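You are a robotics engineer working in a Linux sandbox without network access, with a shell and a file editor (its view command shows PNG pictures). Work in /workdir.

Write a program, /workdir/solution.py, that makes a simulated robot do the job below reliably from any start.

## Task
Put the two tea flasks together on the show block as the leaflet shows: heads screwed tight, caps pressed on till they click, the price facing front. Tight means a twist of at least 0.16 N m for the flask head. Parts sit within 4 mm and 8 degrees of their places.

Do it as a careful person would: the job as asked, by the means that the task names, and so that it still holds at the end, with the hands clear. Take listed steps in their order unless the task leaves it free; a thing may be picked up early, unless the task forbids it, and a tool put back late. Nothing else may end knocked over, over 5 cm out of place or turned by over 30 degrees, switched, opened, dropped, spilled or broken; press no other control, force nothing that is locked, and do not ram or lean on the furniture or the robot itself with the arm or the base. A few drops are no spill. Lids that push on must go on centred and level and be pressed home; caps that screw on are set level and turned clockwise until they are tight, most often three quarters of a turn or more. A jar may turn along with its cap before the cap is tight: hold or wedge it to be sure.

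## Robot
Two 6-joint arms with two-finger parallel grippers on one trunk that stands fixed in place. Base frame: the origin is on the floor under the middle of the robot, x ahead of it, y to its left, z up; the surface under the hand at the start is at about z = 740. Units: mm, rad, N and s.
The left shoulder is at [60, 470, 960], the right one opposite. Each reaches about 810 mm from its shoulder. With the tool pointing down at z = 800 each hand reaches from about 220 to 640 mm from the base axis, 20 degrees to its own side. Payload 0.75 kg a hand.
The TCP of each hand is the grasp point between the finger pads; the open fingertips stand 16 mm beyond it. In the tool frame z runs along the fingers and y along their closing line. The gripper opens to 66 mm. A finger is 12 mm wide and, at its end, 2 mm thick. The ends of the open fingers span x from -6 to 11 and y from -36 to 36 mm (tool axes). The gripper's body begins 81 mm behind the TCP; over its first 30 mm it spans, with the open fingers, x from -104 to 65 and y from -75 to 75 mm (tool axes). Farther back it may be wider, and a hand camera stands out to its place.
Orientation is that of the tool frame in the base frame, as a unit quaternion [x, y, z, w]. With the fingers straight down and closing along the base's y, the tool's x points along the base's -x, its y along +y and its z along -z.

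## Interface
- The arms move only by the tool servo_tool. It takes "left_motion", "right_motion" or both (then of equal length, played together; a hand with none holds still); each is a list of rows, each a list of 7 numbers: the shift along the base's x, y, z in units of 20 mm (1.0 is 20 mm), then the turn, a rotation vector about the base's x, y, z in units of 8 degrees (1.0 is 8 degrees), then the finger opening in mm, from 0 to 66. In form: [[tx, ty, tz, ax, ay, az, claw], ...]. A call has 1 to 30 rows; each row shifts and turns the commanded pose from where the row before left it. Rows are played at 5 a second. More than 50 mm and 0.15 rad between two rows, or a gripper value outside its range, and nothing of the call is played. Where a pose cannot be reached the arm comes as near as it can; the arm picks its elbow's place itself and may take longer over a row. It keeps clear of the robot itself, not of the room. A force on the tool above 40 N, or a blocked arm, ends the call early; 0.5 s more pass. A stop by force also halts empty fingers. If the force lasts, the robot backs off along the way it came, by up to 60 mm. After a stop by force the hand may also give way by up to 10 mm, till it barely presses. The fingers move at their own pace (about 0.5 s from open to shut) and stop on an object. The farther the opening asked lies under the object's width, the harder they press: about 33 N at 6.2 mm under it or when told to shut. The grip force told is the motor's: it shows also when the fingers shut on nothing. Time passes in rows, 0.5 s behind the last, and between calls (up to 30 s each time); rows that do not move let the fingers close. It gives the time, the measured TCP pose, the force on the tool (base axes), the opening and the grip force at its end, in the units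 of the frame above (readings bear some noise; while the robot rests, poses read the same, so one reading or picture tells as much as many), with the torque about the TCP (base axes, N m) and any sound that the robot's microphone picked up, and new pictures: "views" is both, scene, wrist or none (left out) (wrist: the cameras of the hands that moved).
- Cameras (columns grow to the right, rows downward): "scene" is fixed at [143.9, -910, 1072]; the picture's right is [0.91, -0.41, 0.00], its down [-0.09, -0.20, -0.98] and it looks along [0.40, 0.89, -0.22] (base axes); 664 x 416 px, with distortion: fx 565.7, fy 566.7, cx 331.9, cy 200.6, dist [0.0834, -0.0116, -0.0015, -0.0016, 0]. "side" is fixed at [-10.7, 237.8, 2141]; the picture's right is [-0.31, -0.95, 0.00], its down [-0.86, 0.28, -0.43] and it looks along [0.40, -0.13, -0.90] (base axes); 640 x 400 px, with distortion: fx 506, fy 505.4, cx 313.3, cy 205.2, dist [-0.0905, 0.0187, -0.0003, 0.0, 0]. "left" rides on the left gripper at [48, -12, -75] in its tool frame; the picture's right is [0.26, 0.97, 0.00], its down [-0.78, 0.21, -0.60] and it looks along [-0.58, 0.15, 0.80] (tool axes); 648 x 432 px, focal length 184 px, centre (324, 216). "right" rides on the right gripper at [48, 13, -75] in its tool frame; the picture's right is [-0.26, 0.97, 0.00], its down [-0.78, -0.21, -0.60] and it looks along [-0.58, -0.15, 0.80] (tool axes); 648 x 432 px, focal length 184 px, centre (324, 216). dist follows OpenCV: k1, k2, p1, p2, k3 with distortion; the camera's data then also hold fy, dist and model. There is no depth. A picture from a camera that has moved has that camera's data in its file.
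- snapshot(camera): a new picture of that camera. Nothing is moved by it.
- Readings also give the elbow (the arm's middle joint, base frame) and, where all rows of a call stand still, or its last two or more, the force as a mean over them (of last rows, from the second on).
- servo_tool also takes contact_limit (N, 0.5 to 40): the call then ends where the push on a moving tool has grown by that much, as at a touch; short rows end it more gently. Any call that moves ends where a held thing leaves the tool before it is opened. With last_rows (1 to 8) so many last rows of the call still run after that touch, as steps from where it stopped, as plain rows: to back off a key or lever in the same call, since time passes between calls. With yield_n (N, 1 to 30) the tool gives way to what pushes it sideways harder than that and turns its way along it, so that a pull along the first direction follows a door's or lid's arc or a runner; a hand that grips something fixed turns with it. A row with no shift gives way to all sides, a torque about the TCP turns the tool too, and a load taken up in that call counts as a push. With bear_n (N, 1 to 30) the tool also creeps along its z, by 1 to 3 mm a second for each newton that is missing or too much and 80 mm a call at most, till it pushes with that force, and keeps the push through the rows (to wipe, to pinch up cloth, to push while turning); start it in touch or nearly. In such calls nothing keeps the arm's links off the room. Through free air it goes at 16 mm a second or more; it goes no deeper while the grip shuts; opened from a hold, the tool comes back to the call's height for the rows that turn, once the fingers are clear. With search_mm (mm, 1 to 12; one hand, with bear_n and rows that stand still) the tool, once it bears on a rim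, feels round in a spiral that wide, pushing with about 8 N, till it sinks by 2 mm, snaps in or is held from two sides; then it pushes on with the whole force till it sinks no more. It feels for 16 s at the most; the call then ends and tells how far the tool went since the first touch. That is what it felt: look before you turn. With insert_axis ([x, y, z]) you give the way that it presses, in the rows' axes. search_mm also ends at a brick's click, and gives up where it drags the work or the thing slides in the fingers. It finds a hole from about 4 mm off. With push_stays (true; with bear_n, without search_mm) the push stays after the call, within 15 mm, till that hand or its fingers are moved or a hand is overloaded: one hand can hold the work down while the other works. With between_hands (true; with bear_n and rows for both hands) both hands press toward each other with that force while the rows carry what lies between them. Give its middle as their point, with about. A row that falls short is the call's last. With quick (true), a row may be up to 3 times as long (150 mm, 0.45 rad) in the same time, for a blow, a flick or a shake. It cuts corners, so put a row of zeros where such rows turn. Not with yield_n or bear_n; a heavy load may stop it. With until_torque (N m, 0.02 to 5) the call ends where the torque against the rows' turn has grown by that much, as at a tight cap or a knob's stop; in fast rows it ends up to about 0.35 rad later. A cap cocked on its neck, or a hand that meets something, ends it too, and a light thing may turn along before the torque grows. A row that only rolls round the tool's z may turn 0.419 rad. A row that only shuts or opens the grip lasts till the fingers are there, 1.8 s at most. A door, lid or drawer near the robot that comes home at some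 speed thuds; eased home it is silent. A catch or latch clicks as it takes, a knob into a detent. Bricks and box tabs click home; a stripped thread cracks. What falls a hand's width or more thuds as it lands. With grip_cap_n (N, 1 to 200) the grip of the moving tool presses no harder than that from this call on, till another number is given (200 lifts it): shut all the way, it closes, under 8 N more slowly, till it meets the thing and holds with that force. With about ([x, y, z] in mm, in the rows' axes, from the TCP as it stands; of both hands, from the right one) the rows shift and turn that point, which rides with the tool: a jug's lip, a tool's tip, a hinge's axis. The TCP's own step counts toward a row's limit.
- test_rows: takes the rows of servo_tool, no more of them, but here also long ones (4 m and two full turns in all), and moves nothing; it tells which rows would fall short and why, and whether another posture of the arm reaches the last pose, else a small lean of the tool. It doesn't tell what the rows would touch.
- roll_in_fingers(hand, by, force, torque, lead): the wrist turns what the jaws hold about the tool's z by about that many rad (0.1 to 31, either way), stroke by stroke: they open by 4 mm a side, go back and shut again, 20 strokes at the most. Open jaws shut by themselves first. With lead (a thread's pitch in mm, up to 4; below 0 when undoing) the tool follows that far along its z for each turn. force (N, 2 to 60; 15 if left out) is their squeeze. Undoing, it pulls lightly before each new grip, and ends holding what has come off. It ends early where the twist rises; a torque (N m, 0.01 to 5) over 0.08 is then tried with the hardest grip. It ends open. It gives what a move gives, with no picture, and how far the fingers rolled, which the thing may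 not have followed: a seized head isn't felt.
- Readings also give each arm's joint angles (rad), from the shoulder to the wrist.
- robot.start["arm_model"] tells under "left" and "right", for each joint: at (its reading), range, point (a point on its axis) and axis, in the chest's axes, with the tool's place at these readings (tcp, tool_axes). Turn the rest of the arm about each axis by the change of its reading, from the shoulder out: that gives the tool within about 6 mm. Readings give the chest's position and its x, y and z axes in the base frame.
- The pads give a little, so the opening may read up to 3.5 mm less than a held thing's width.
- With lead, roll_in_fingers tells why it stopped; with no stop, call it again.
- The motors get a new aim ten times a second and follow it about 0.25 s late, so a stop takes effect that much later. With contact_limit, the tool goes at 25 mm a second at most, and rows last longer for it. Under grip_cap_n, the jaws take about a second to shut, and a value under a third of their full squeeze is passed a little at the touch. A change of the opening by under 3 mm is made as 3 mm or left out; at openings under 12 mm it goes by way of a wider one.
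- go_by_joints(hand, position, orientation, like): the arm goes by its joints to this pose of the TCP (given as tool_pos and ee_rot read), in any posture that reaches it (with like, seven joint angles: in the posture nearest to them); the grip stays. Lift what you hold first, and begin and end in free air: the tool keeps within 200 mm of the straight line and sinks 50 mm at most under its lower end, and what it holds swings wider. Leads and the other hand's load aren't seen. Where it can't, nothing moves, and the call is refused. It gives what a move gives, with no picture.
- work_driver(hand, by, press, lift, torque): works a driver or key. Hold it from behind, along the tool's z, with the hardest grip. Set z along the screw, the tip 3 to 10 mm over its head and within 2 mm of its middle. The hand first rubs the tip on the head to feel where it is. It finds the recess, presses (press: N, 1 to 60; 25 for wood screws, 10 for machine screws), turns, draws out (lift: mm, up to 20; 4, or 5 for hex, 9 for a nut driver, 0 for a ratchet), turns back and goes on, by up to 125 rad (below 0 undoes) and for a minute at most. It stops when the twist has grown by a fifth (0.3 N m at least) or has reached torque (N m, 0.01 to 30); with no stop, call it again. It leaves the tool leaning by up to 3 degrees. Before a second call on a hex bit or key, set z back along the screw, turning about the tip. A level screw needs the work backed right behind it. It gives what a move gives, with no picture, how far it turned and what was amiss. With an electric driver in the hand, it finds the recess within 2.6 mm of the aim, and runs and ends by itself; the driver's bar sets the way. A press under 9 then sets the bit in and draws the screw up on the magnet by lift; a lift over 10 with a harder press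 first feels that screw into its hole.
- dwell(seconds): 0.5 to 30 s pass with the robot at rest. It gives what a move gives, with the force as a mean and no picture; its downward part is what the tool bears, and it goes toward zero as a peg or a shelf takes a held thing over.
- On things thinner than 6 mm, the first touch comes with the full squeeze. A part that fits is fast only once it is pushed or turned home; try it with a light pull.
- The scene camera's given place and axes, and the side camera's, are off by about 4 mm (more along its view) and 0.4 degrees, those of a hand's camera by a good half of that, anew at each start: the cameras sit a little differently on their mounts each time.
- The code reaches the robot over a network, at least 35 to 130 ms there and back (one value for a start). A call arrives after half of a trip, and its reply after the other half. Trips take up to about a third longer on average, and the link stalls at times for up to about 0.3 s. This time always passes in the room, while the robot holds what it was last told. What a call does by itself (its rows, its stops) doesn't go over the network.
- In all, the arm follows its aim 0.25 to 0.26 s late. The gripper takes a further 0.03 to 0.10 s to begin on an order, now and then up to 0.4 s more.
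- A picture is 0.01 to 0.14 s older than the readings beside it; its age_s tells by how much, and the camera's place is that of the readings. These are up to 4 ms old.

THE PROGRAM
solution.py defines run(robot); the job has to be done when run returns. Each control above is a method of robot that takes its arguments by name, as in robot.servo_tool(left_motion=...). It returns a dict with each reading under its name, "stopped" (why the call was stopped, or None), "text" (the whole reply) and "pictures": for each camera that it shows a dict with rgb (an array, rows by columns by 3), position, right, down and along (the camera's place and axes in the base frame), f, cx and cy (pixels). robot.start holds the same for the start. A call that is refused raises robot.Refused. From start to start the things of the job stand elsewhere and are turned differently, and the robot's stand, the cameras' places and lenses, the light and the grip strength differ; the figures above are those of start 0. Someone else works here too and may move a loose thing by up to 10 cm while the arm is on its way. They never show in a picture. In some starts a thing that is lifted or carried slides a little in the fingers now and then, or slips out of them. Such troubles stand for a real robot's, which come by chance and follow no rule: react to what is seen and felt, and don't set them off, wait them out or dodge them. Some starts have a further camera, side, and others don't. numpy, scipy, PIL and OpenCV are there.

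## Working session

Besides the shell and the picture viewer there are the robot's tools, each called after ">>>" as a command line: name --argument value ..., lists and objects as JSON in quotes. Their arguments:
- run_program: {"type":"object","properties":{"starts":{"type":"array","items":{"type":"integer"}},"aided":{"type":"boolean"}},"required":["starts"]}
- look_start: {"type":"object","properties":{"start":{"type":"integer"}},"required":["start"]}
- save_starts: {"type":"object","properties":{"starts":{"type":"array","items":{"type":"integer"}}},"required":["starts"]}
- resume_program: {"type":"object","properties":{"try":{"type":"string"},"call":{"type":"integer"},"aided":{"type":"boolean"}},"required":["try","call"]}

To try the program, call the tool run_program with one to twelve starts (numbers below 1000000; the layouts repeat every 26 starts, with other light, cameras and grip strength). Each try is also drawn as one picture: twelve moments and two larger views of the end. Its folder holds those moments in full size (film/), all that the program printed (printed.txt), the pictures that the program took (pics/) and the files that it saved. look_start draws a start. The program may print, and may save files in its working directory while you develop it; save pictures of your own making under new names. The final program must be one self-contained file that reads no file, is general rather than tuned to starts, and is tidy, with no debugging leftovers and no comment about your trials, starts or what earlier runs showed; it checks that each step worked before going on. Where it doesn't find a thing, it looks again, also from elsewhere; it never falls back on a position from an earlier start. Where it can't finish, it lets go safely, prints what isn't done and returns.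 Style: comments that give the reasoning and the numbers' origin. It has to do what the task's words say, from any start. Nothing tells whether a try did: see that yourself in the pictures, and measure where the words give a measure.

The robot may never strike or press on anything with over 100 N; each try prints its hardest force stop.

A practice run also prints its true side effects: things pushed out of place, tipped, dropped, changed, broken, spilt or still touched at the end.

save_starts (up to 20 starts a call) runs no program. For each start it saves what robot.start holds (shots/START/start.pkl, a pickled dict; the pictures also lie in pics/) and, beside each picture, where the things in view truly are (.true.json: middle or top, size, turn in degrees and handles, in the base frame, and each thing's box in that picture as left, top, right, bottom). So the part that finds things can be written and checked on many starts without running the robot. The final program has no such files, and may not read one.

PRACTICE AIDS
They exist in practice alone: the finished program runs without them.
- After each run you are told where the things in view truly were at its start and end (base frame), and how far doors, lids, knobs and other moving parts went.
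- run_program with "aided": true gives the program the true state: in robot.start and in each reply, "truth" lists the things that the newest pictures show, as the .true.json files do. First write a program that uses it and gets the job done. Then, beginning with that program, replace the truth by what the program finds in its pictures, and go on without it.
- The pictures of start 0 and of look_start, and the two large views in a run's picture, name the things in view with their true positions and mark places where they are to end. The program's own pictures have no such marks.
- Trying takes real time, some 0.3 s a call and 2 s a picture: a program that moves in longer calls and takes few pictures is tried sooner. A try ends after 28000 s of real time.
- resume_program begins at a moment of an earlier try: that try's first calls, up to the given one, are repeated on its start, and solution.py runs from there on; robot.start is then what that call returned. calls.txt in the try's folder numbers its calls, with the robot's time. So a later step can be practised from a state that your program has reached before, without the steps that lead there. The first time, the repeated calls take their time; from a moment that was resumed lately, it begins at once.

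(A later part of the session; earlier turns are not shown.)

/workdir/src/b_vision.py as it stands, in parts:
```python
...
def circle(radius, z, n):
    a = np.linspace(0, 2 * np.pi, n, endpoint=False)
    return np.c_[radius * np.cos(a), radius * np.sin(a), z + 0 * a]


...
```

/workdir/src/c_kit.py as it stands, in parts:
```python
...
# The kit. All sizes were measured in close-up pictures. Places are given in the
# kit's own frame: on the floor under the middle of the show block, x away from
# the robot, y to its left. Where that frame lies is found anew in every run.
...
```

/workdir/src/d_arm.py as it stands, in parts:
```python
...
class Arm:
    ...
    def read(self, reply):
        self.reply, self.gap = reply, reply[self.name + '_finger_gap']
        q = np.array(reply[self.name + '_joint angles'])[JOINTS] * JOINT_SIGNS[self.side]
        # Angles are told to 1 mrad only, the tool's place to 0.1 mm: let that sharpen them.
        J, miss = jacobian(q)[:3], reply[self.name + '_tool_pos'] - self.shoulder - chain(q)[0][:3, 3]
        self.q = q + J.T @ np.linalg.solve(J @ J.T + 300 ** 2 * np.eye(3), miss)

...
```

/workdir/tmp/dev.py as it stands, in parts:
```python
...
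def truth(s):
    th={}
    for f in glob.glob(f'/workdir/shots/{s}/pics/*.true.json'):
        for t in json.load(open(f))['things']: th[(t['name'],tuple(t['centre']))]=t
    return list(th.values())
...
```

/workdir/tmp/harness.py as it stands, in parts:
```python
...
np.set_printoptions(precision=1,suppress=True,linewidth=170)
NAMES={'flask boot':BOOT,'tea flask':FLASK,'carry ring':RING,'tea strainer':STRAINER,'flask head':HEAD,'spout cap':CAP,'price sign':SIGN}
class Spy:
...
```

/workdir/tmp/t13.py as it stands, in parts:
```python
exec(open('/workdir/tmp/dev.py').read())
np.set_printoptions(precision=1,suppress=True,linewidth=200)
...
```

View /workdir/tmp/m.png

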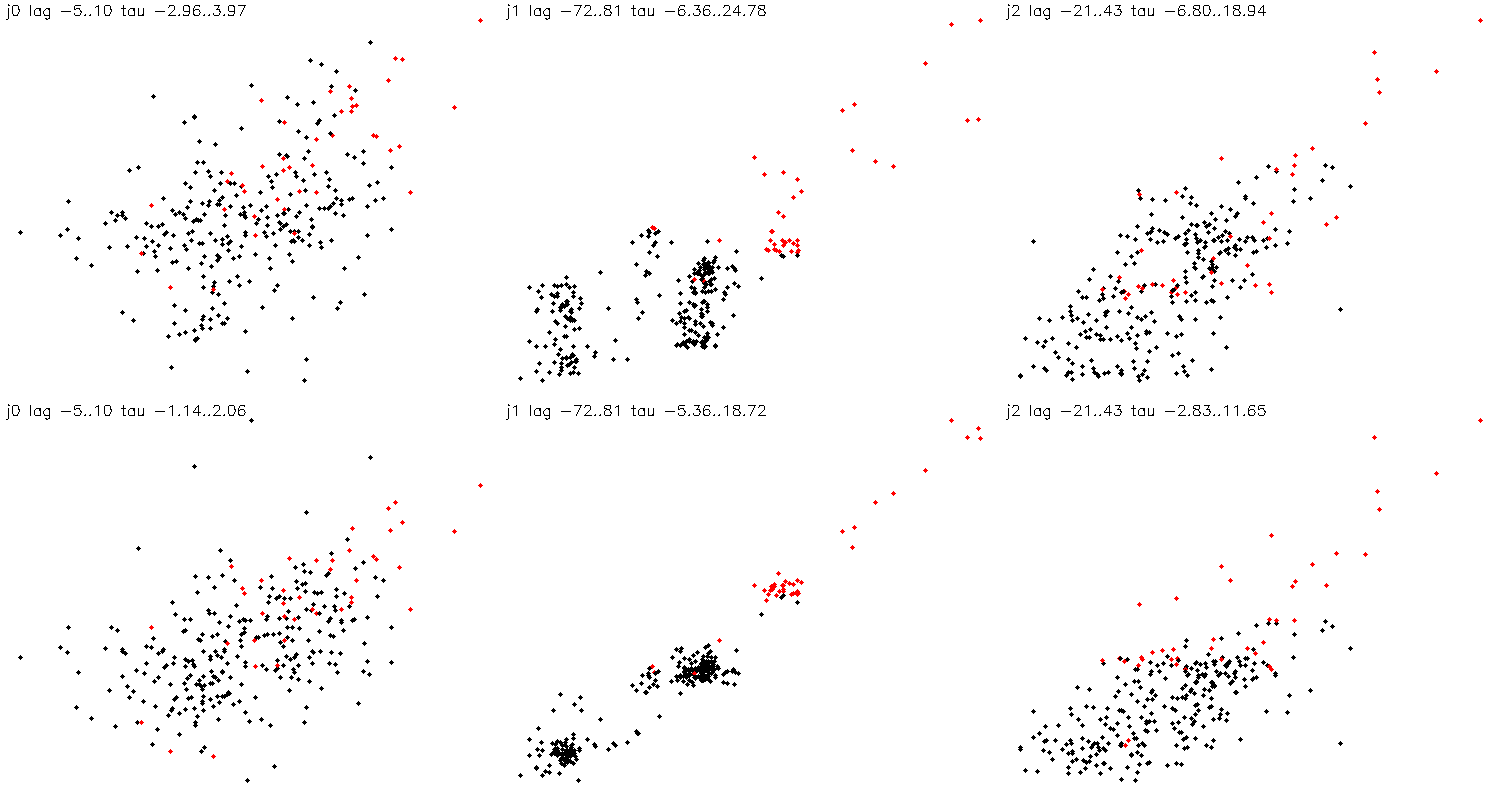

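```bash
cd /workdir; cat > tmp/t15.py <<'E'
exec(open('/workdir/tmp/dev.py').read())
im=np.full((700,1300,3),255,np.uint8)
P=lambda x,y:(int(650-y*1.0),int(250-x*1.0))
cv2.rectangle(im,P(BOARD_X[0],BOARD_Y[0]),P(BOARD_X[1],BOARD_Y[1]),(255,200,150),2);cv2.rectangle(im,P(-62,-115),P(62,115),(100,150,200),2)
col={'flask boot':(0,160,0),'tea flask':(0,0,0),'tea strainer':(200,0,200),'flask head':(255,0,0),'spout cap':(0,200,255),'carry ring':(0,128,255),'price sign':(0,0,255)}
for s in range(26):
    th=truth(s);sg=[t for t in th if t['name']=='price sign'][0];K=np.array([sg['centre'][0]+147.5,sg['centre'][1],0]);o=[]
    for t in sorted(th,key=lambda t:(t['name'],-t['centre'][1])):
        c=np.array(t['centre'])-K
        if t['name'] in col:
            cv2.circle(im,P(*c[:2]),int(max(t['size'][:2])/2),col[t['name']],1)
            if t['name'] not in('price sign','carry ring'): o.append(f"{t['name'].split()[1][:2]}({c[0]:.0f},{c[1]:.0f}{'' if not t['tilt'] else ' t%d y%d'%(t['tilt'],t['yaw'])})")
        elif abs(c[1])<640 and -400<c[0]<330 and t['name'] not in('blue kit board','show block','flask leaflet'): cv2.putText(im,t['name'][:8],P(*c[:2]),0,.35,(90,90,90))
    print(s,K[:2],' '.join(o))
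cv2.imwrite('tmp/m.png',im)
E
python3 tmp/t15.py
```

```text
0 [575.5   0. ] bo(-172,378) bo(-252,-112) he(74,393) he(84,-396) ca(-102,370) ca(-102,-370) fl(72,217) fl(58,-217) st(-14,357) st(134,-303)
1 [575.5 -50. ] bo(-172,288) bo(-196,-199 t16 y-120) he(68,380) he(68,-380) ca(-102,370) ca(-102,-370) fl(88,188) fl(52,-183) st(124,283) st(-44,-363)
2 [575.5   0. ] bo(-208,189 t11 y103) bo(-102,-275) he(68,380) he(80,-395) ca(-102,370) ca(-112,-380) fl(76,192) fl(78,-210) st(-28,352) st(-18,-410)
3 [575.5 -50. ] bo(-264,185) bo(-204,-184 t13 y-124) he(68,380) he(54,-363) ca(-102,370) ca(-112,-388) fl(68,200) fl(68,-200) st(-12,239) st(-18,-287)
4 [575.5 -50. ] bo(-196,127 t16 y5) bo(-266,-155) he(68,380) he(68,-380) ca(-112,352) ca(-102,-370) fl(48,208) fl(68,-200) st(-48,371) st(102,-317)
5 [575.5 -50. ] bo(-200,169 t14 y-120) bo(-184,-196) he(68,380) he(86,-388) ca(-102,370) ca(-98,-381) fl(68,200) fl(68,-200) st(-36,340) st(-10,-422)
6 [575.5  50. ] bo(-188,357) bo(-192,-147) he(68,380) he(68,-380) ca(-102,370) ca(-102,-370) fl(68,200) fl(88,-185) st(-6,374) st(30,-282)
7 [575.5 -50. ] bo(-186,334) bo(-190,-220) he(84,372) he(88,-350) ca(-102,370) ca(-102,-370) fl(70,184) fl(68,-200) st(-0,345) st(-18,-288)
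8 [575.5 -50. ] bo(-196,272 t16 y-158) bo(-238,-88) he(60,396) he(68,-380) ca(-84,374) ca(-110,-361) fl(68,219) fl(52,-213) st(196,348 t84 y95) st(124,-313)
9 [575.5 -50. ] bo(-146,85) bo(-202,-97 t13 y93) he(50,399) he(80,-354) ca(-100,386) ca(-102,-370) fl(68,200) fl(56,-193) st(144,322) st(126,-278)
10 [575.5 -50. ] bo(-200,163 t14 y159) bo(-74,-288) he(68,380) he(68,-380) ca(-100,387) ca(-102,-370) fl(68,200) fl(56,-205) st(8,284) st(200,-260 t85 y-90)
11 [575.5  50. ] bo(-190,327) bo(-102,-275) he(68,380) he(68,-380) ca(-102,370) ca(-102,-370) fl(68,200) fl(68,-200) st(-34,393) st(-32,-276)
12 [575.5 -50. ] bo(-168,93) bo(-134,-92) he(68,380) he(50,-346) ca(-102,370) ca(-102,-370) fl(68,200) fl(68,-200) st(-40,386) st(138,-326)
13 [575.5 -50. ] bo(-192,155) bo(-76,-272) he(60,365) he(68,-380) ca(-102,370) ca(-90,-364) fl(68,200) fl(86,-197) st(94,292) st(144,-421)
14 [575.5  50. ] bo(-190,311) bo(-186,-162) he(82,358) he(68,-380) ca(-102,370) ca(-102,-370) fl(78,219) fl(68,-200) st(-52,425) st(36,-270)
15 [625.5 -50. ] bo(-182,410) bo(-214,-243 t10 y178) he(68,380) he(68,-380) ca(-102,370) ca(-96,-388) fl(68,200) fl(68,-200) st(0,372) st(-26,-257)
16 [575.5 -50. ] bo(-208,153 t11 y-112) bo(-274,-70) he(68,380) he(74,-347) ca(-110,390) ca(-102,-370) fl(68,200) fl(68,-200) st(134,279) st(-24,-331)
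17 [575.5  50. ] bo(-198,147 t15 y-55) bo(-190,-415) he(74,329) he(68,-380) ca(-118,355) ca(-102,-370) fl(68,200) fl(68,-200) st(-4,414) st(142,-415)
18 [575.5 -50. ] bo(-162,287) bo(-268,-92) he(68,380) he(68,-380) ca(-102,370) ca(-102,-370) fl(84,209) fl(84,-195) st(140,362) st(138,-402)
19 [575.5   0. ] bo(-206,202 t12 y-36) bo(-158,-96) he(86,374) he(52,-345) ca(-102,370) ca(-102,-322) fl(68,200) fl(68,-200) st(-2,233) st(-46,-253)
20 [625.5 -50. ] bo(-184,131) bo(-180,-419) he(60,416) he(50,-396) ca(-88,400) ca(-102,-370) fl(58,216) fl(68,-200) st(-18,268) st(-42,-366)
21 [575.5   0. ] bo(-186,398) bo(-190,-218) he(68,380) he(68,-380) ca(-102,370) ca(-88,-383) fl(68,200) fl(68,-200) st(28,312) st(-40,-483 t85 y-174)
22 [575.5  50. ] bo(-200,284 t14 y-61) bo(-196,-188 t16 y175) he(84,368) he(58,-390) ca(-102,370) ca(-102,-370) fl(68,200) fl(58,-200) st(202,300 t85 y-84) st(142,-306)
23 [575.5 -50. ] bo(-198,243 t15 y128) bo(-66,-276) he(68,380) he(56,-346) ca(-112,380) ca(-102,-370) fl(68,200) fl(68,-200) st(146,377) st(-44,-377)
24 [575.5  50. ] bo(-154,276) bo(-102,-275) he(68,380) he(68,-380) ca(-102,370) ca(-102,-370) fl(68,200) fl(68,-200) st(-32,242) st(2,-477 t85 y-17)
25 [575.5  50. ] bo(-190,249) bo(-202,-233 t13 y148) he(56,347) he(68,-380) ca(-102,370) ca(-102,-370) fl(76,213) fl(72,-185) st(196,308 t84 y80) st(-46,-364)
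```

View /workdir/tmp/m.png

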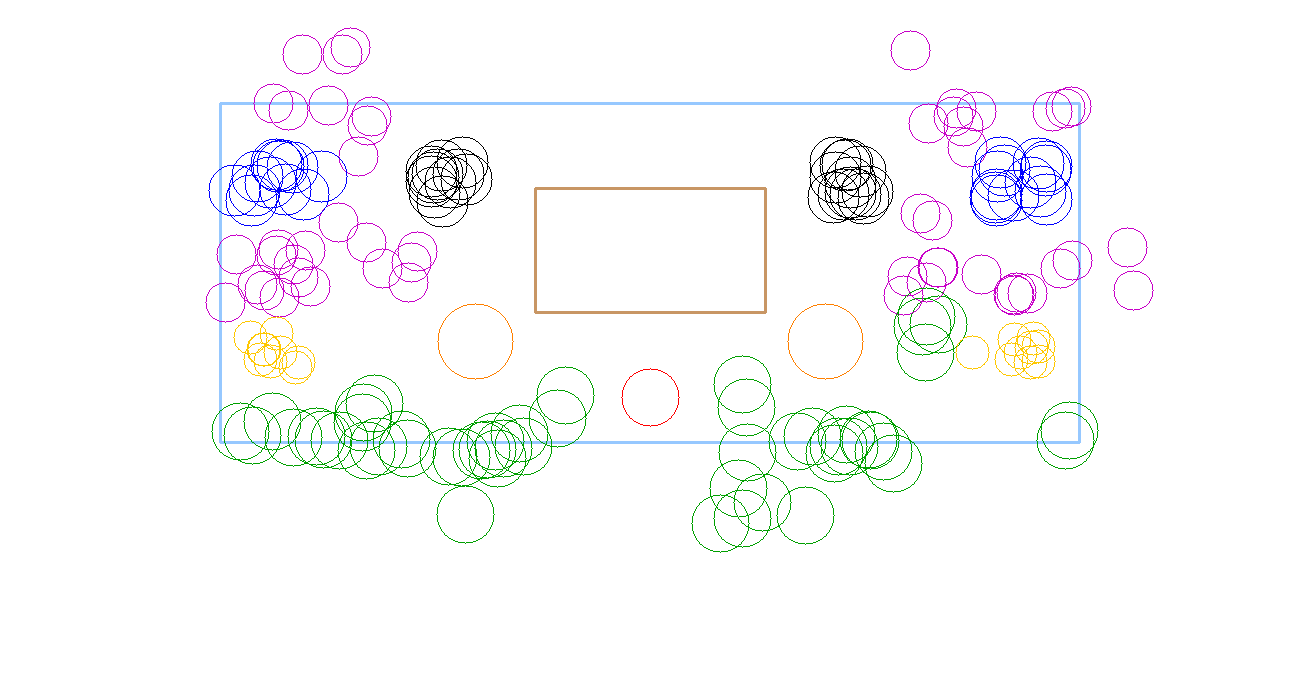

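```bash
cd /workdir; ls; ls src tmp runs; wc -l src/*; cat src/a_geom.py src/b_vision.py
```

```text
pics
runs
shots
solution.py
src
start0
tmp
runs:
003_start10
004_start0
005_start1
006_start0
007_start3
007_start7
008_start0
009_start0
010_start0
011_start0
012_start0
013_start0
014_start0
015_start0
016_start0
017_start0
018_start0

src:
a_geom.py
b_vision.py
c_kit.py
d_arm.py
e_room.py
g_hands.py

tmp:
__pycache__
b4.pkl
b5.pkl
b6.pkl
bundle.py
cam.py
dev.py
fm.py
harness.py
kin.py
lib0.py
lines.pkl
m.png
m2.png
mont.py
ov.py
t1.py
t10.py
t11.py
t12.py
t13.py
t14.py
t15.py
t2.py
t3.py
t4.py
t5.py
t6.py
t7.py
t8.py
t9.py
v1.py
   70 src/a_geom.py
  281 src/b_vision.py
   73 src/c_kit.py
  293 src/d_arm.py
  101 src/e_room.py
  146 src/g_hands.py
  964 total
import functools
import itertools

import cv2
import numpy as np
from scipy.spatial import ConvexHull
from scipy.spatial.transform import Rotation

# ----------------------------------------------------------------------------
# Poses are 4 x 4 matrices, lengths are mm.
# ----------------------------------------------------------------------------
EX, EY, EZ = np.eye(3)
DEG = np.pi / 180


def unit(v):
    v = np.asarray(v, float)
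    return v / np.maximum(np.linalg.norm(v, axis=-1, keepdims=True), 1e-9)


def rot(vector):
    return Rotation.from_rotvec(vector).as_matrix()


def rotvec(matrix):
    return Rotation.from_matrix(matrix[:3, :3]).as_rotvec()


def pose(t=(0, 0, 0), R=np.eye(3)):
    T = np.eye(4)
    T[:3, :3], T[:3, 3] = R, t
    return T


def inv(T):
    return pose(-T[:3, :3].T @ T[:3, 3], T[:3, :3].T)


def apply(T, points):
    return np.asarray(points, float) @ T[:3, :3].T + T[:3, 3]


def shifted(T, by):
    return pose(T[:3, 3] + by, T[:3, :3])


def turned(T, vector, about):
    R = rot(vector)
    return pose(R @ (T[:3, 3] - about) + about, R @ T[:3, :3])


def angle_between(a, b):
    return np.arccos(np.clip(unit(a) @ unit(b), -1, 1))


def wrap(angle):
    return (angle + np.pi) % (2 * np.pi) - np.pi


def heading(vector):
    return np.arctan2(vector[1], vector[0])


def twist(T, origin):
    """The shift and the turn that lead from the pose origin to the pose T."""
    return np.r_[T[:3, 3] - origin[:3, 3], rotvec(T[:3, :3] @ origin[:3, :3].T)]


def moved(T, by):
    return pose(T[:3, 3] + by[:3], rot(by[3:]) @ T[:3, :3])


# ----------------------------------------------------------------------------
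# Shapes: what hides what, and which edges a camera should see.
# ----------------------------------------------------------------------------
class Shape:
    """Tubes (round the own z) and convex solids, with the edges worth matching.

    step is the direction in log-RGB in which the colour changes from the shape to
    whatever lies behind its outline; None where that can go either way.
    """

    def __init__(self, tubes=(), solids=(), circles=(), lines=(), flanks=None, step=None):
        self.tubes = list(tubes)                # (inner radius, outer radius, low z, high z)
        self.solids = [np.asarray(s, float) for s in solids]
        self.planes = [np.unique(ConvexHull(s).equations.round(5), axis=0) for s in self.solids]
        self.circles = list(circles)            # (radius, z)
        self.lines = [np.asarray(line, float) for line in lines]
        self.flanks = [t[1:] for t in self.tubes] if flanks is None else list(flanks)
        self.step = np.zeros(3) if step is None else unit(step)
        corners = [box((-r, r), (-r, r), (low, high)) for _, r, low, high in self.tubes] + self.solids + self.lines
        self.bounds = np.array([np.vstack(corners).min(0), np.vstack(corners).max(0)])

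    def edges(self, eye, spacing):
        """Points and tangents of the edges; the flanks of a tube depend on the eye."""
        points, tangents, lines = [], [], list(self.lines)
        for radius, z in self.circles:
            points.append(circle(radius, z, max(24, int(2 * np.pi * radius / spacing))))
            tangents.append(np.cross(EZ, points[-1]) / radius)
        for radius, low, high in self.flanks:
            if np.hypot(*eye[:2]) > 1.05 * radius:
                for a in heading(eye) + np.array([-1, 1]) * np.arccos(radius / np.hypot(*eye[:2])):
                    x, y = radius * np.cos(a), radius * np.sin(a)
                    lines.append(np.array([[x, y, low], [x, y, high]]))
        for a, b in lines:
            n = max(2, int(np.linalg.norm(b - a) / spacing))
            points.append(a + (b - a) * ((np.arange(n) + 0.5) / n)[:, None])
            tangents.append(np.tile(unit(b - a), (n, 1)))
        return (np.vstack(points), np.vstack(tangents)) if points else (np.zeros((0, 3)),) * 2

    def hides(self, points, eye, slack=0.2):
        """Whether the way from each point to the eye runs through the shape, shrunk by slack."""
        way = eye - points
        hidden = np.zeros(len(points), bool)
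        with np.errstate(divide='ignore', invalid='ignore'):
            a = (way[:, :2] ** 2).sum(1)
            mid = -(points[:, :2] * way[:, :2]).sum(1) / a
            nearest = (points[:, :2] ** 2).sum(1) - a * mid ** 2
            for inner, outer, low, high in self.tubes:
                t0, t1 = (low + slack - points[:, 2]) / way[:, 2], (high - slack - points[:, 2]) / way[:, 2]
                half = np.sqrt(((outer - slack) ** 2 - nearest) / a)
                enter = np.maximum(np.maximum(np.minimum(t0, t1), mid - half), 0)
                leave = np.minimum(np.minimum(np.maximum(t0, t1), mid + half), 1)
                bore = np.sqrt(((inner + slack) ** 2 - nearest) / a) if inner else np.nan
                hidden |= (enter < leave) & ~((enter > mid - bore) & (leave < mid + bore))
            for planes in self.planes:
                height, rate = points @ planes[:, :3].T + planes[:, 3] + slack, way @ planes[:, :3].T
                t = -height / np.where(rate == 0, 1e-12, rate)
                hidden |= np.where(rate < 0, t, 0).max(1).clip(0) < np.where(rate >= 0, t, 1).min(1).clip(None, 1)
        return hidden

    def distance(self, points):
        """How far the points are from the shape; negative inside."""
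        r, z = np.hypot(points[:, 0], points[:, 1]), points[:, 2]
        nearest = np.full(len(points), np.inf)
        for inner, outer, low, high in self.tubes:
            dr, dz = np.maximum(r - outer, inner - r) if inner else r - outer, np.maximum(low - z, z - high)
            nearest = np.minimum(nearest, np.hypot(dr.clip(0), dz.clip(0)) + np.maximum(dr, dz).clip(None, 0))
        for planes in self.planes:
            nearest = np.minimum(nearest, (points @ planes[:, :3].T + planes[:, 3]).max(1))
        return nearest

    def skin(self, spacing):
        """Points spread over the outside of the shape."""
        points = []
        for _, outer, low, high in self.tubes:
            for z in np.linspace(low, high, 2 + int((high - low) / spacing)):
                points.append(circle(outer, z, 4 + int(2 * np.pi * outer / spacing)))
        for corners in self.solids:
            for a, b, c in corners[ConvexHull(corners).simplices]:
                n = 1 + int(2 * max(np.linalg.norm([a - b, b - c, c - a], axis=1)) / spacing)
                points.append([(i * a + j * b + (n - i - j) * c) / n for i in range(n + 1) for j in range(n + 1 - i)])
        points = np.vstack(self.solids + points)
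        first = np.unique(np.round(points / spacing), axis=0, return_index=True)[1]
        return points[np.union1d(first, np.arange(sum(len(s) for s in self.solids)))]


def circle(radius, z, n):
    a = np.linspace(0, 2 * np.pi, n, endpoint=False)
    return np.c_[radius * np.cos(a), radius * np.sin(a), z + 0 * a]


def box(x, y, z):
    return np.array(list(itertools.product(x, y, z)), float)


def loop(corners):
    corners = list(corners)
    return list(zip(corners, corners[1:] + corners[:1]))


def outline(x, y, z):
    return loop([(x[0], y[0], z), (x[1], y[0], z), (x[1], y[1], z), (x[0], y[1], z)])


class Body:
    def __init__(self, shape, T):
        self.shape, self.T = shape, T

    def hides(self, points, eye, slack=0.2):
        local = np.linalg.inv(self.T)
        return self.shape.hides(apply(local, points), apply(local, eye), slack)

    def distance(self, points, cap):
        """Distances of the points from the body, worked out only where they are under cap."""
        local = apply(inv(self.T), points)
        near = ((local > self.shape.bounds[0] - cap) & (local < self.shape.bounds[1] + cap)).all(1)
        result = np.full(len(points), float(cap))
        result[near] = self.shape.distance(local[near]).clip(None, cap)
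        return result


class Picture:
    """One camera picture; T is the camera's pose (right, down, along) as far as it is known."""

    def __init__(self, data):
        self.rgb = cv2.GaussianBlur(np.asarray(data['rgb'], np.float32), (0, 0), 0.6)
        # In logarithms a shadow shifts all three colours alike and exposure drops out.
        self.log = np.log(self.rgb + 12)
        axes = Rotation.from_matrix(np.array([data['right'], data['down'], data['along']]).T)
        self.T = pose(data['position'], axes.as_matrix())
        self.f = np.array([data['f'], data.get('fy', data['f'])])
        self.centre = np.array([data['cx'], data['cy']]) - 0.5      # counted from the first pixel's middle
        self.dist = data.get('dist')
        self.size = np.array(self.rgb.shape[1::-1])
        self.screens = []                       # bodies in the way that ride with this camera

    @property
    def eye(self):
        return self.T[:3, 3]

    def project(self, points):
        p = apply(inv(self.T), points)
        xy = p[..., :2] / np.maximum(p[..., 2:], 1e-3)
        if self.dist is not None:
            k1, k2, p1, p2, k3 = self.dist
            xy = xy.clip(-1.2, 1.2)             # the lens polynomial folds back far outside the picture
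            x, y = xy[..., 0], xy[..., 1]
            r2 = x * x + y * y
            gain = 1 + r2 * (k1 + r2 * (k2 + r2 * k3))
            xy = np.stack([x * gain + 2 * p1 * x * y + p2 * (r2 + 2 * x * x),
                           y * gain + 2 * p2 * x * y + p1 * (r2 + 2 * y * y)], -1)
        return xy * self.f + self.centre

    def shows(self, uv, margin=3):
        return ((uv > margin) & (uv < self.size - 1 - margin)).all(-1)

    def screened(self, points, slack=-1.0):
        hidden = np.zeros(len(points), bool)
        for body in self.screens:
            hidden |= body.hides(apply(inv(self.T), points), np.zeros(3), slack)
        return hidden

    def at(self, image, uv):
        flat = np.asarray(uv, np.float32).reshape(-1, 2)
        pad = np.zeros((1000 - len(flat) % 1000, 2), np.float32)    # remap wants a 2-D map of modest size
        grid = np.vstack([flat, pad]).reshape(-1, 1000, 2)
        out = cv2.remap(image, grid, None, cv2.INTER_LINEAR, borderMode=cv2.BORDER_REPLICATE)
        return out.reshape(-1, *image.shape[2:])[:len(flat)].reshape(*np.shape(uv)[:-1], *image.shape[2:])


class Edges:
    """The edges of some bodies that a picture should show, and the colour steps found across them."""

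    def __init__(self, picture, bodies, others, reach, outlines_only=False, gap_px=3.0):
        self.picture, eye = picture, picture.eye
        points, tangents, steps, owners = [], [], [], []
        for k, body in enumerate(bodies):
            local = apply(np.linalg.inv(body.T), eye)
            p, t = body.shape.edges(local, max(1.0, gap_px * np.linalg.norm(local) / picture.f[0]))
            # An edge with the shape on just one side of it is part of the outline.
            side, far = 0.8 * unit(np.cross(t, p - local)), local + 3 * (p - local)
            inside = (body.shape.hides(far + 3 * side, local, 0).astype(int)
                      - body.shape.hides(far - 3 * side, local, 0))
            if not (body.shape.tubes or body.shape.solids):
                inside[:] = 1                   # bare lines are listed with the inside on their left
            keep = (inside != 0) if outlines_only else np.ones(len(p), bool)
            points.append(apply(body.T, p[keep]))
            tangents.append(t[keep] @ body.T[:3, :3].T)
            steps.append(inside[keep, None] * body.shape.step * np.linalg.det(body.T))
            owners.append(np.full(keep.sum(), k))
        points, tangents, steps, owners = (np.concatenate(a) for a in (points, tangents, steps, owners))
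        seen = picture.shows(picture.project(points)) & ~picture.screened(points)
        for body in bodies:
            seen[seen] = ~body.hides(points[seen], eye)
        for body in others:
            seen[seen] = ~body.hides(points[seen], eye, -0.5)
        self.points, self.steps, self.owners = points[seen], steps[seen], owners[seen]
        self.uv = picture.project(self.points)
        along = unit(picture.project(self.points + 0.1 * tangents[seen]) - self.uv)
        self.normals = np.c_[-along[:, 1], along[:, 0]]
        self.search(along, reach)

    def search(self, along, reach):
        """Up to six colour steps within reach of each point, to a fraction of a pixel."""
        picture = self.picture
        s = np.arange(-reach - 2, reach + 2.1, 0.5 if reach < 8 else 1.0)
        k = int(round(1 / (s[1] - s[0])))
        uv = self.uv[:, None] + s[:, None] * self.normals[:, None]
        profile = sum(picture.at(picture.rgb, uv + d * along[:, None]) for d in (-1.2, 0, 1.2)) / 3
        # Differences of the plain values put an edge where it is; dividing by the brightness
        # a little farther off on both sides weighs it the same in light and in shade.
        level = cv2.blur(profile, (6 * k + 1, 1))[:, k:-k] + 12 if len(uv) else profile[:, k:-k]
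        change = (profile[:, 2 * k:] - profile[:, :-2 * k]) / level
        signed = self.steps.any(1)[:, None]
        strength = np.where(signed, (change * self.steps[:, None]).sum(2), np.linalg.norm(change, axis=2))
        before, here, after = strength[:, :-2], strength[:, 1:-1], strength[:, 2:]
        peak = (here > before) & (here >= after) & (here > 0.02) & picture.shows(uv[:, k + 1:-k - 1], 1)
        place = s[k + 1:-k - 1] + (after - before) / np.maximum(2 * here - before - after, 1e-6) / (2 * k)
        best = np.argsort(-np.where(peak, here, 0), axis=1)[:, :6]
        self.offsets = np.take_along_axis(place, best, 1)
        found = np.take_along_axis(np.where(peak, here, 0), best, 1)
        self.weights = found ** 2 / (found ** 2 + 0.1 ** 2)     # grain stays under 0.05, true edges pass 0.1

    def shift(self, move):
        return ((self.picture.project(apply(move, self.points)) - self.uv) * self.normals).sum(1)

    def pull(self, shift, sigma):
        """How sure each point is to have its edge nearby, and how far off that lies (pixels)."""
        miss = self.offsets - shift[:, None]
        vote = self.weights * np.exp(-0.5 * (miss / sigma) ** 2)
        total = vote.sum(1)
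        return total / (total + 0.15), (vote * miss).sum(1) / np.maximum(total, 1e-9)

    def support(self, shift=0.0, sigma=1.0):
        miss = self.offsets - np.reshape(shift, (-1, 1))
        return (self.weights * np.exp(-0.5 * (miss / sigma) ** 2)).max(1, initial=0)


def freedom(shift=(0, 0, 0), turn=(0, 0, 0), axes=np.eye(3)):
    """One column (shift, turn) for each way that a thing may be off, scaled to one sigma (mm, degrees)."""
    B = np.zeros((6, 6))
    B[:3, :3], B[3:, 3:] = axes * np.broadcast_to(shift, 3), axes * np.broadcast_to(turn, 3) * DEG
    return B[:, B.any(0)]


class Fit:
    """The rigid move that lays the bodies' edges on those in the pictures.

    stages are (search reach in pixels, outlines only). Each stage shares every point out
    among the steps found near it, with a window that narrows from round to round.
    """

    def __init__(self, pictures, bodies, others, about, free, stages=((6, False), (3, False)), start=None):
        def move(a):
            twist = free @ a
            return shifted(turned(np.eye(4), twist[3:], about), twist[:3])

        a = np.zeros(free.shape[1]) if start is None else np.array(start, float)
        for reach, outlines_only in stages:
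            placed = [Body(b.shape, move(a) @ b.T) for b in bodies]
            self.edges = [Edges(p, placed, others, reach, outlines_only) for p in pictures]
            back = inv(move(a))
            shifts = [e.shift(np.eye(4)) for e in self.edges]
            slopes = [np.stack([e.shift(move(a + 0.01 * d) @ back) / 0.01 for d in np.eye(len(a))], 1)
                      for e in self.edges]
            for sigma in np.geomspace(reach / 2, max(0.6, reach / 10), 8):
                info, gradient = np.eye(len(a)), -a
                for e, shift, J in zip(self.edges, shifts, slopes):
                    sure, miss = e.pull(shift, sigma)
                    # Neighbouring points err together, so each counts as if twice as noisy.
                    w = sure / (2 * sigma) ** 2
                    info, gradient = info + (J.T * w) @ J, gradient + J.T @ (w * miss)
                a = a + np.linalg.solve(info, gradient)
                shifts = [e.shift(move(a) @ back) for e in self.edges]
        self.move, self.a, self.doubt = move(a), a, np.linalg.inv(info)
        self.covariance = free @ self.doubt @ free.T
        self.supports = [e.support(shift) for e, shift in zip(self.edges, shifts)]
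        self.count = sum(len(s) for s in self.supports)
        self.total = sum(s.sum() for s in self.supports)
        self.support = self.total / max(self.count, 1)
```

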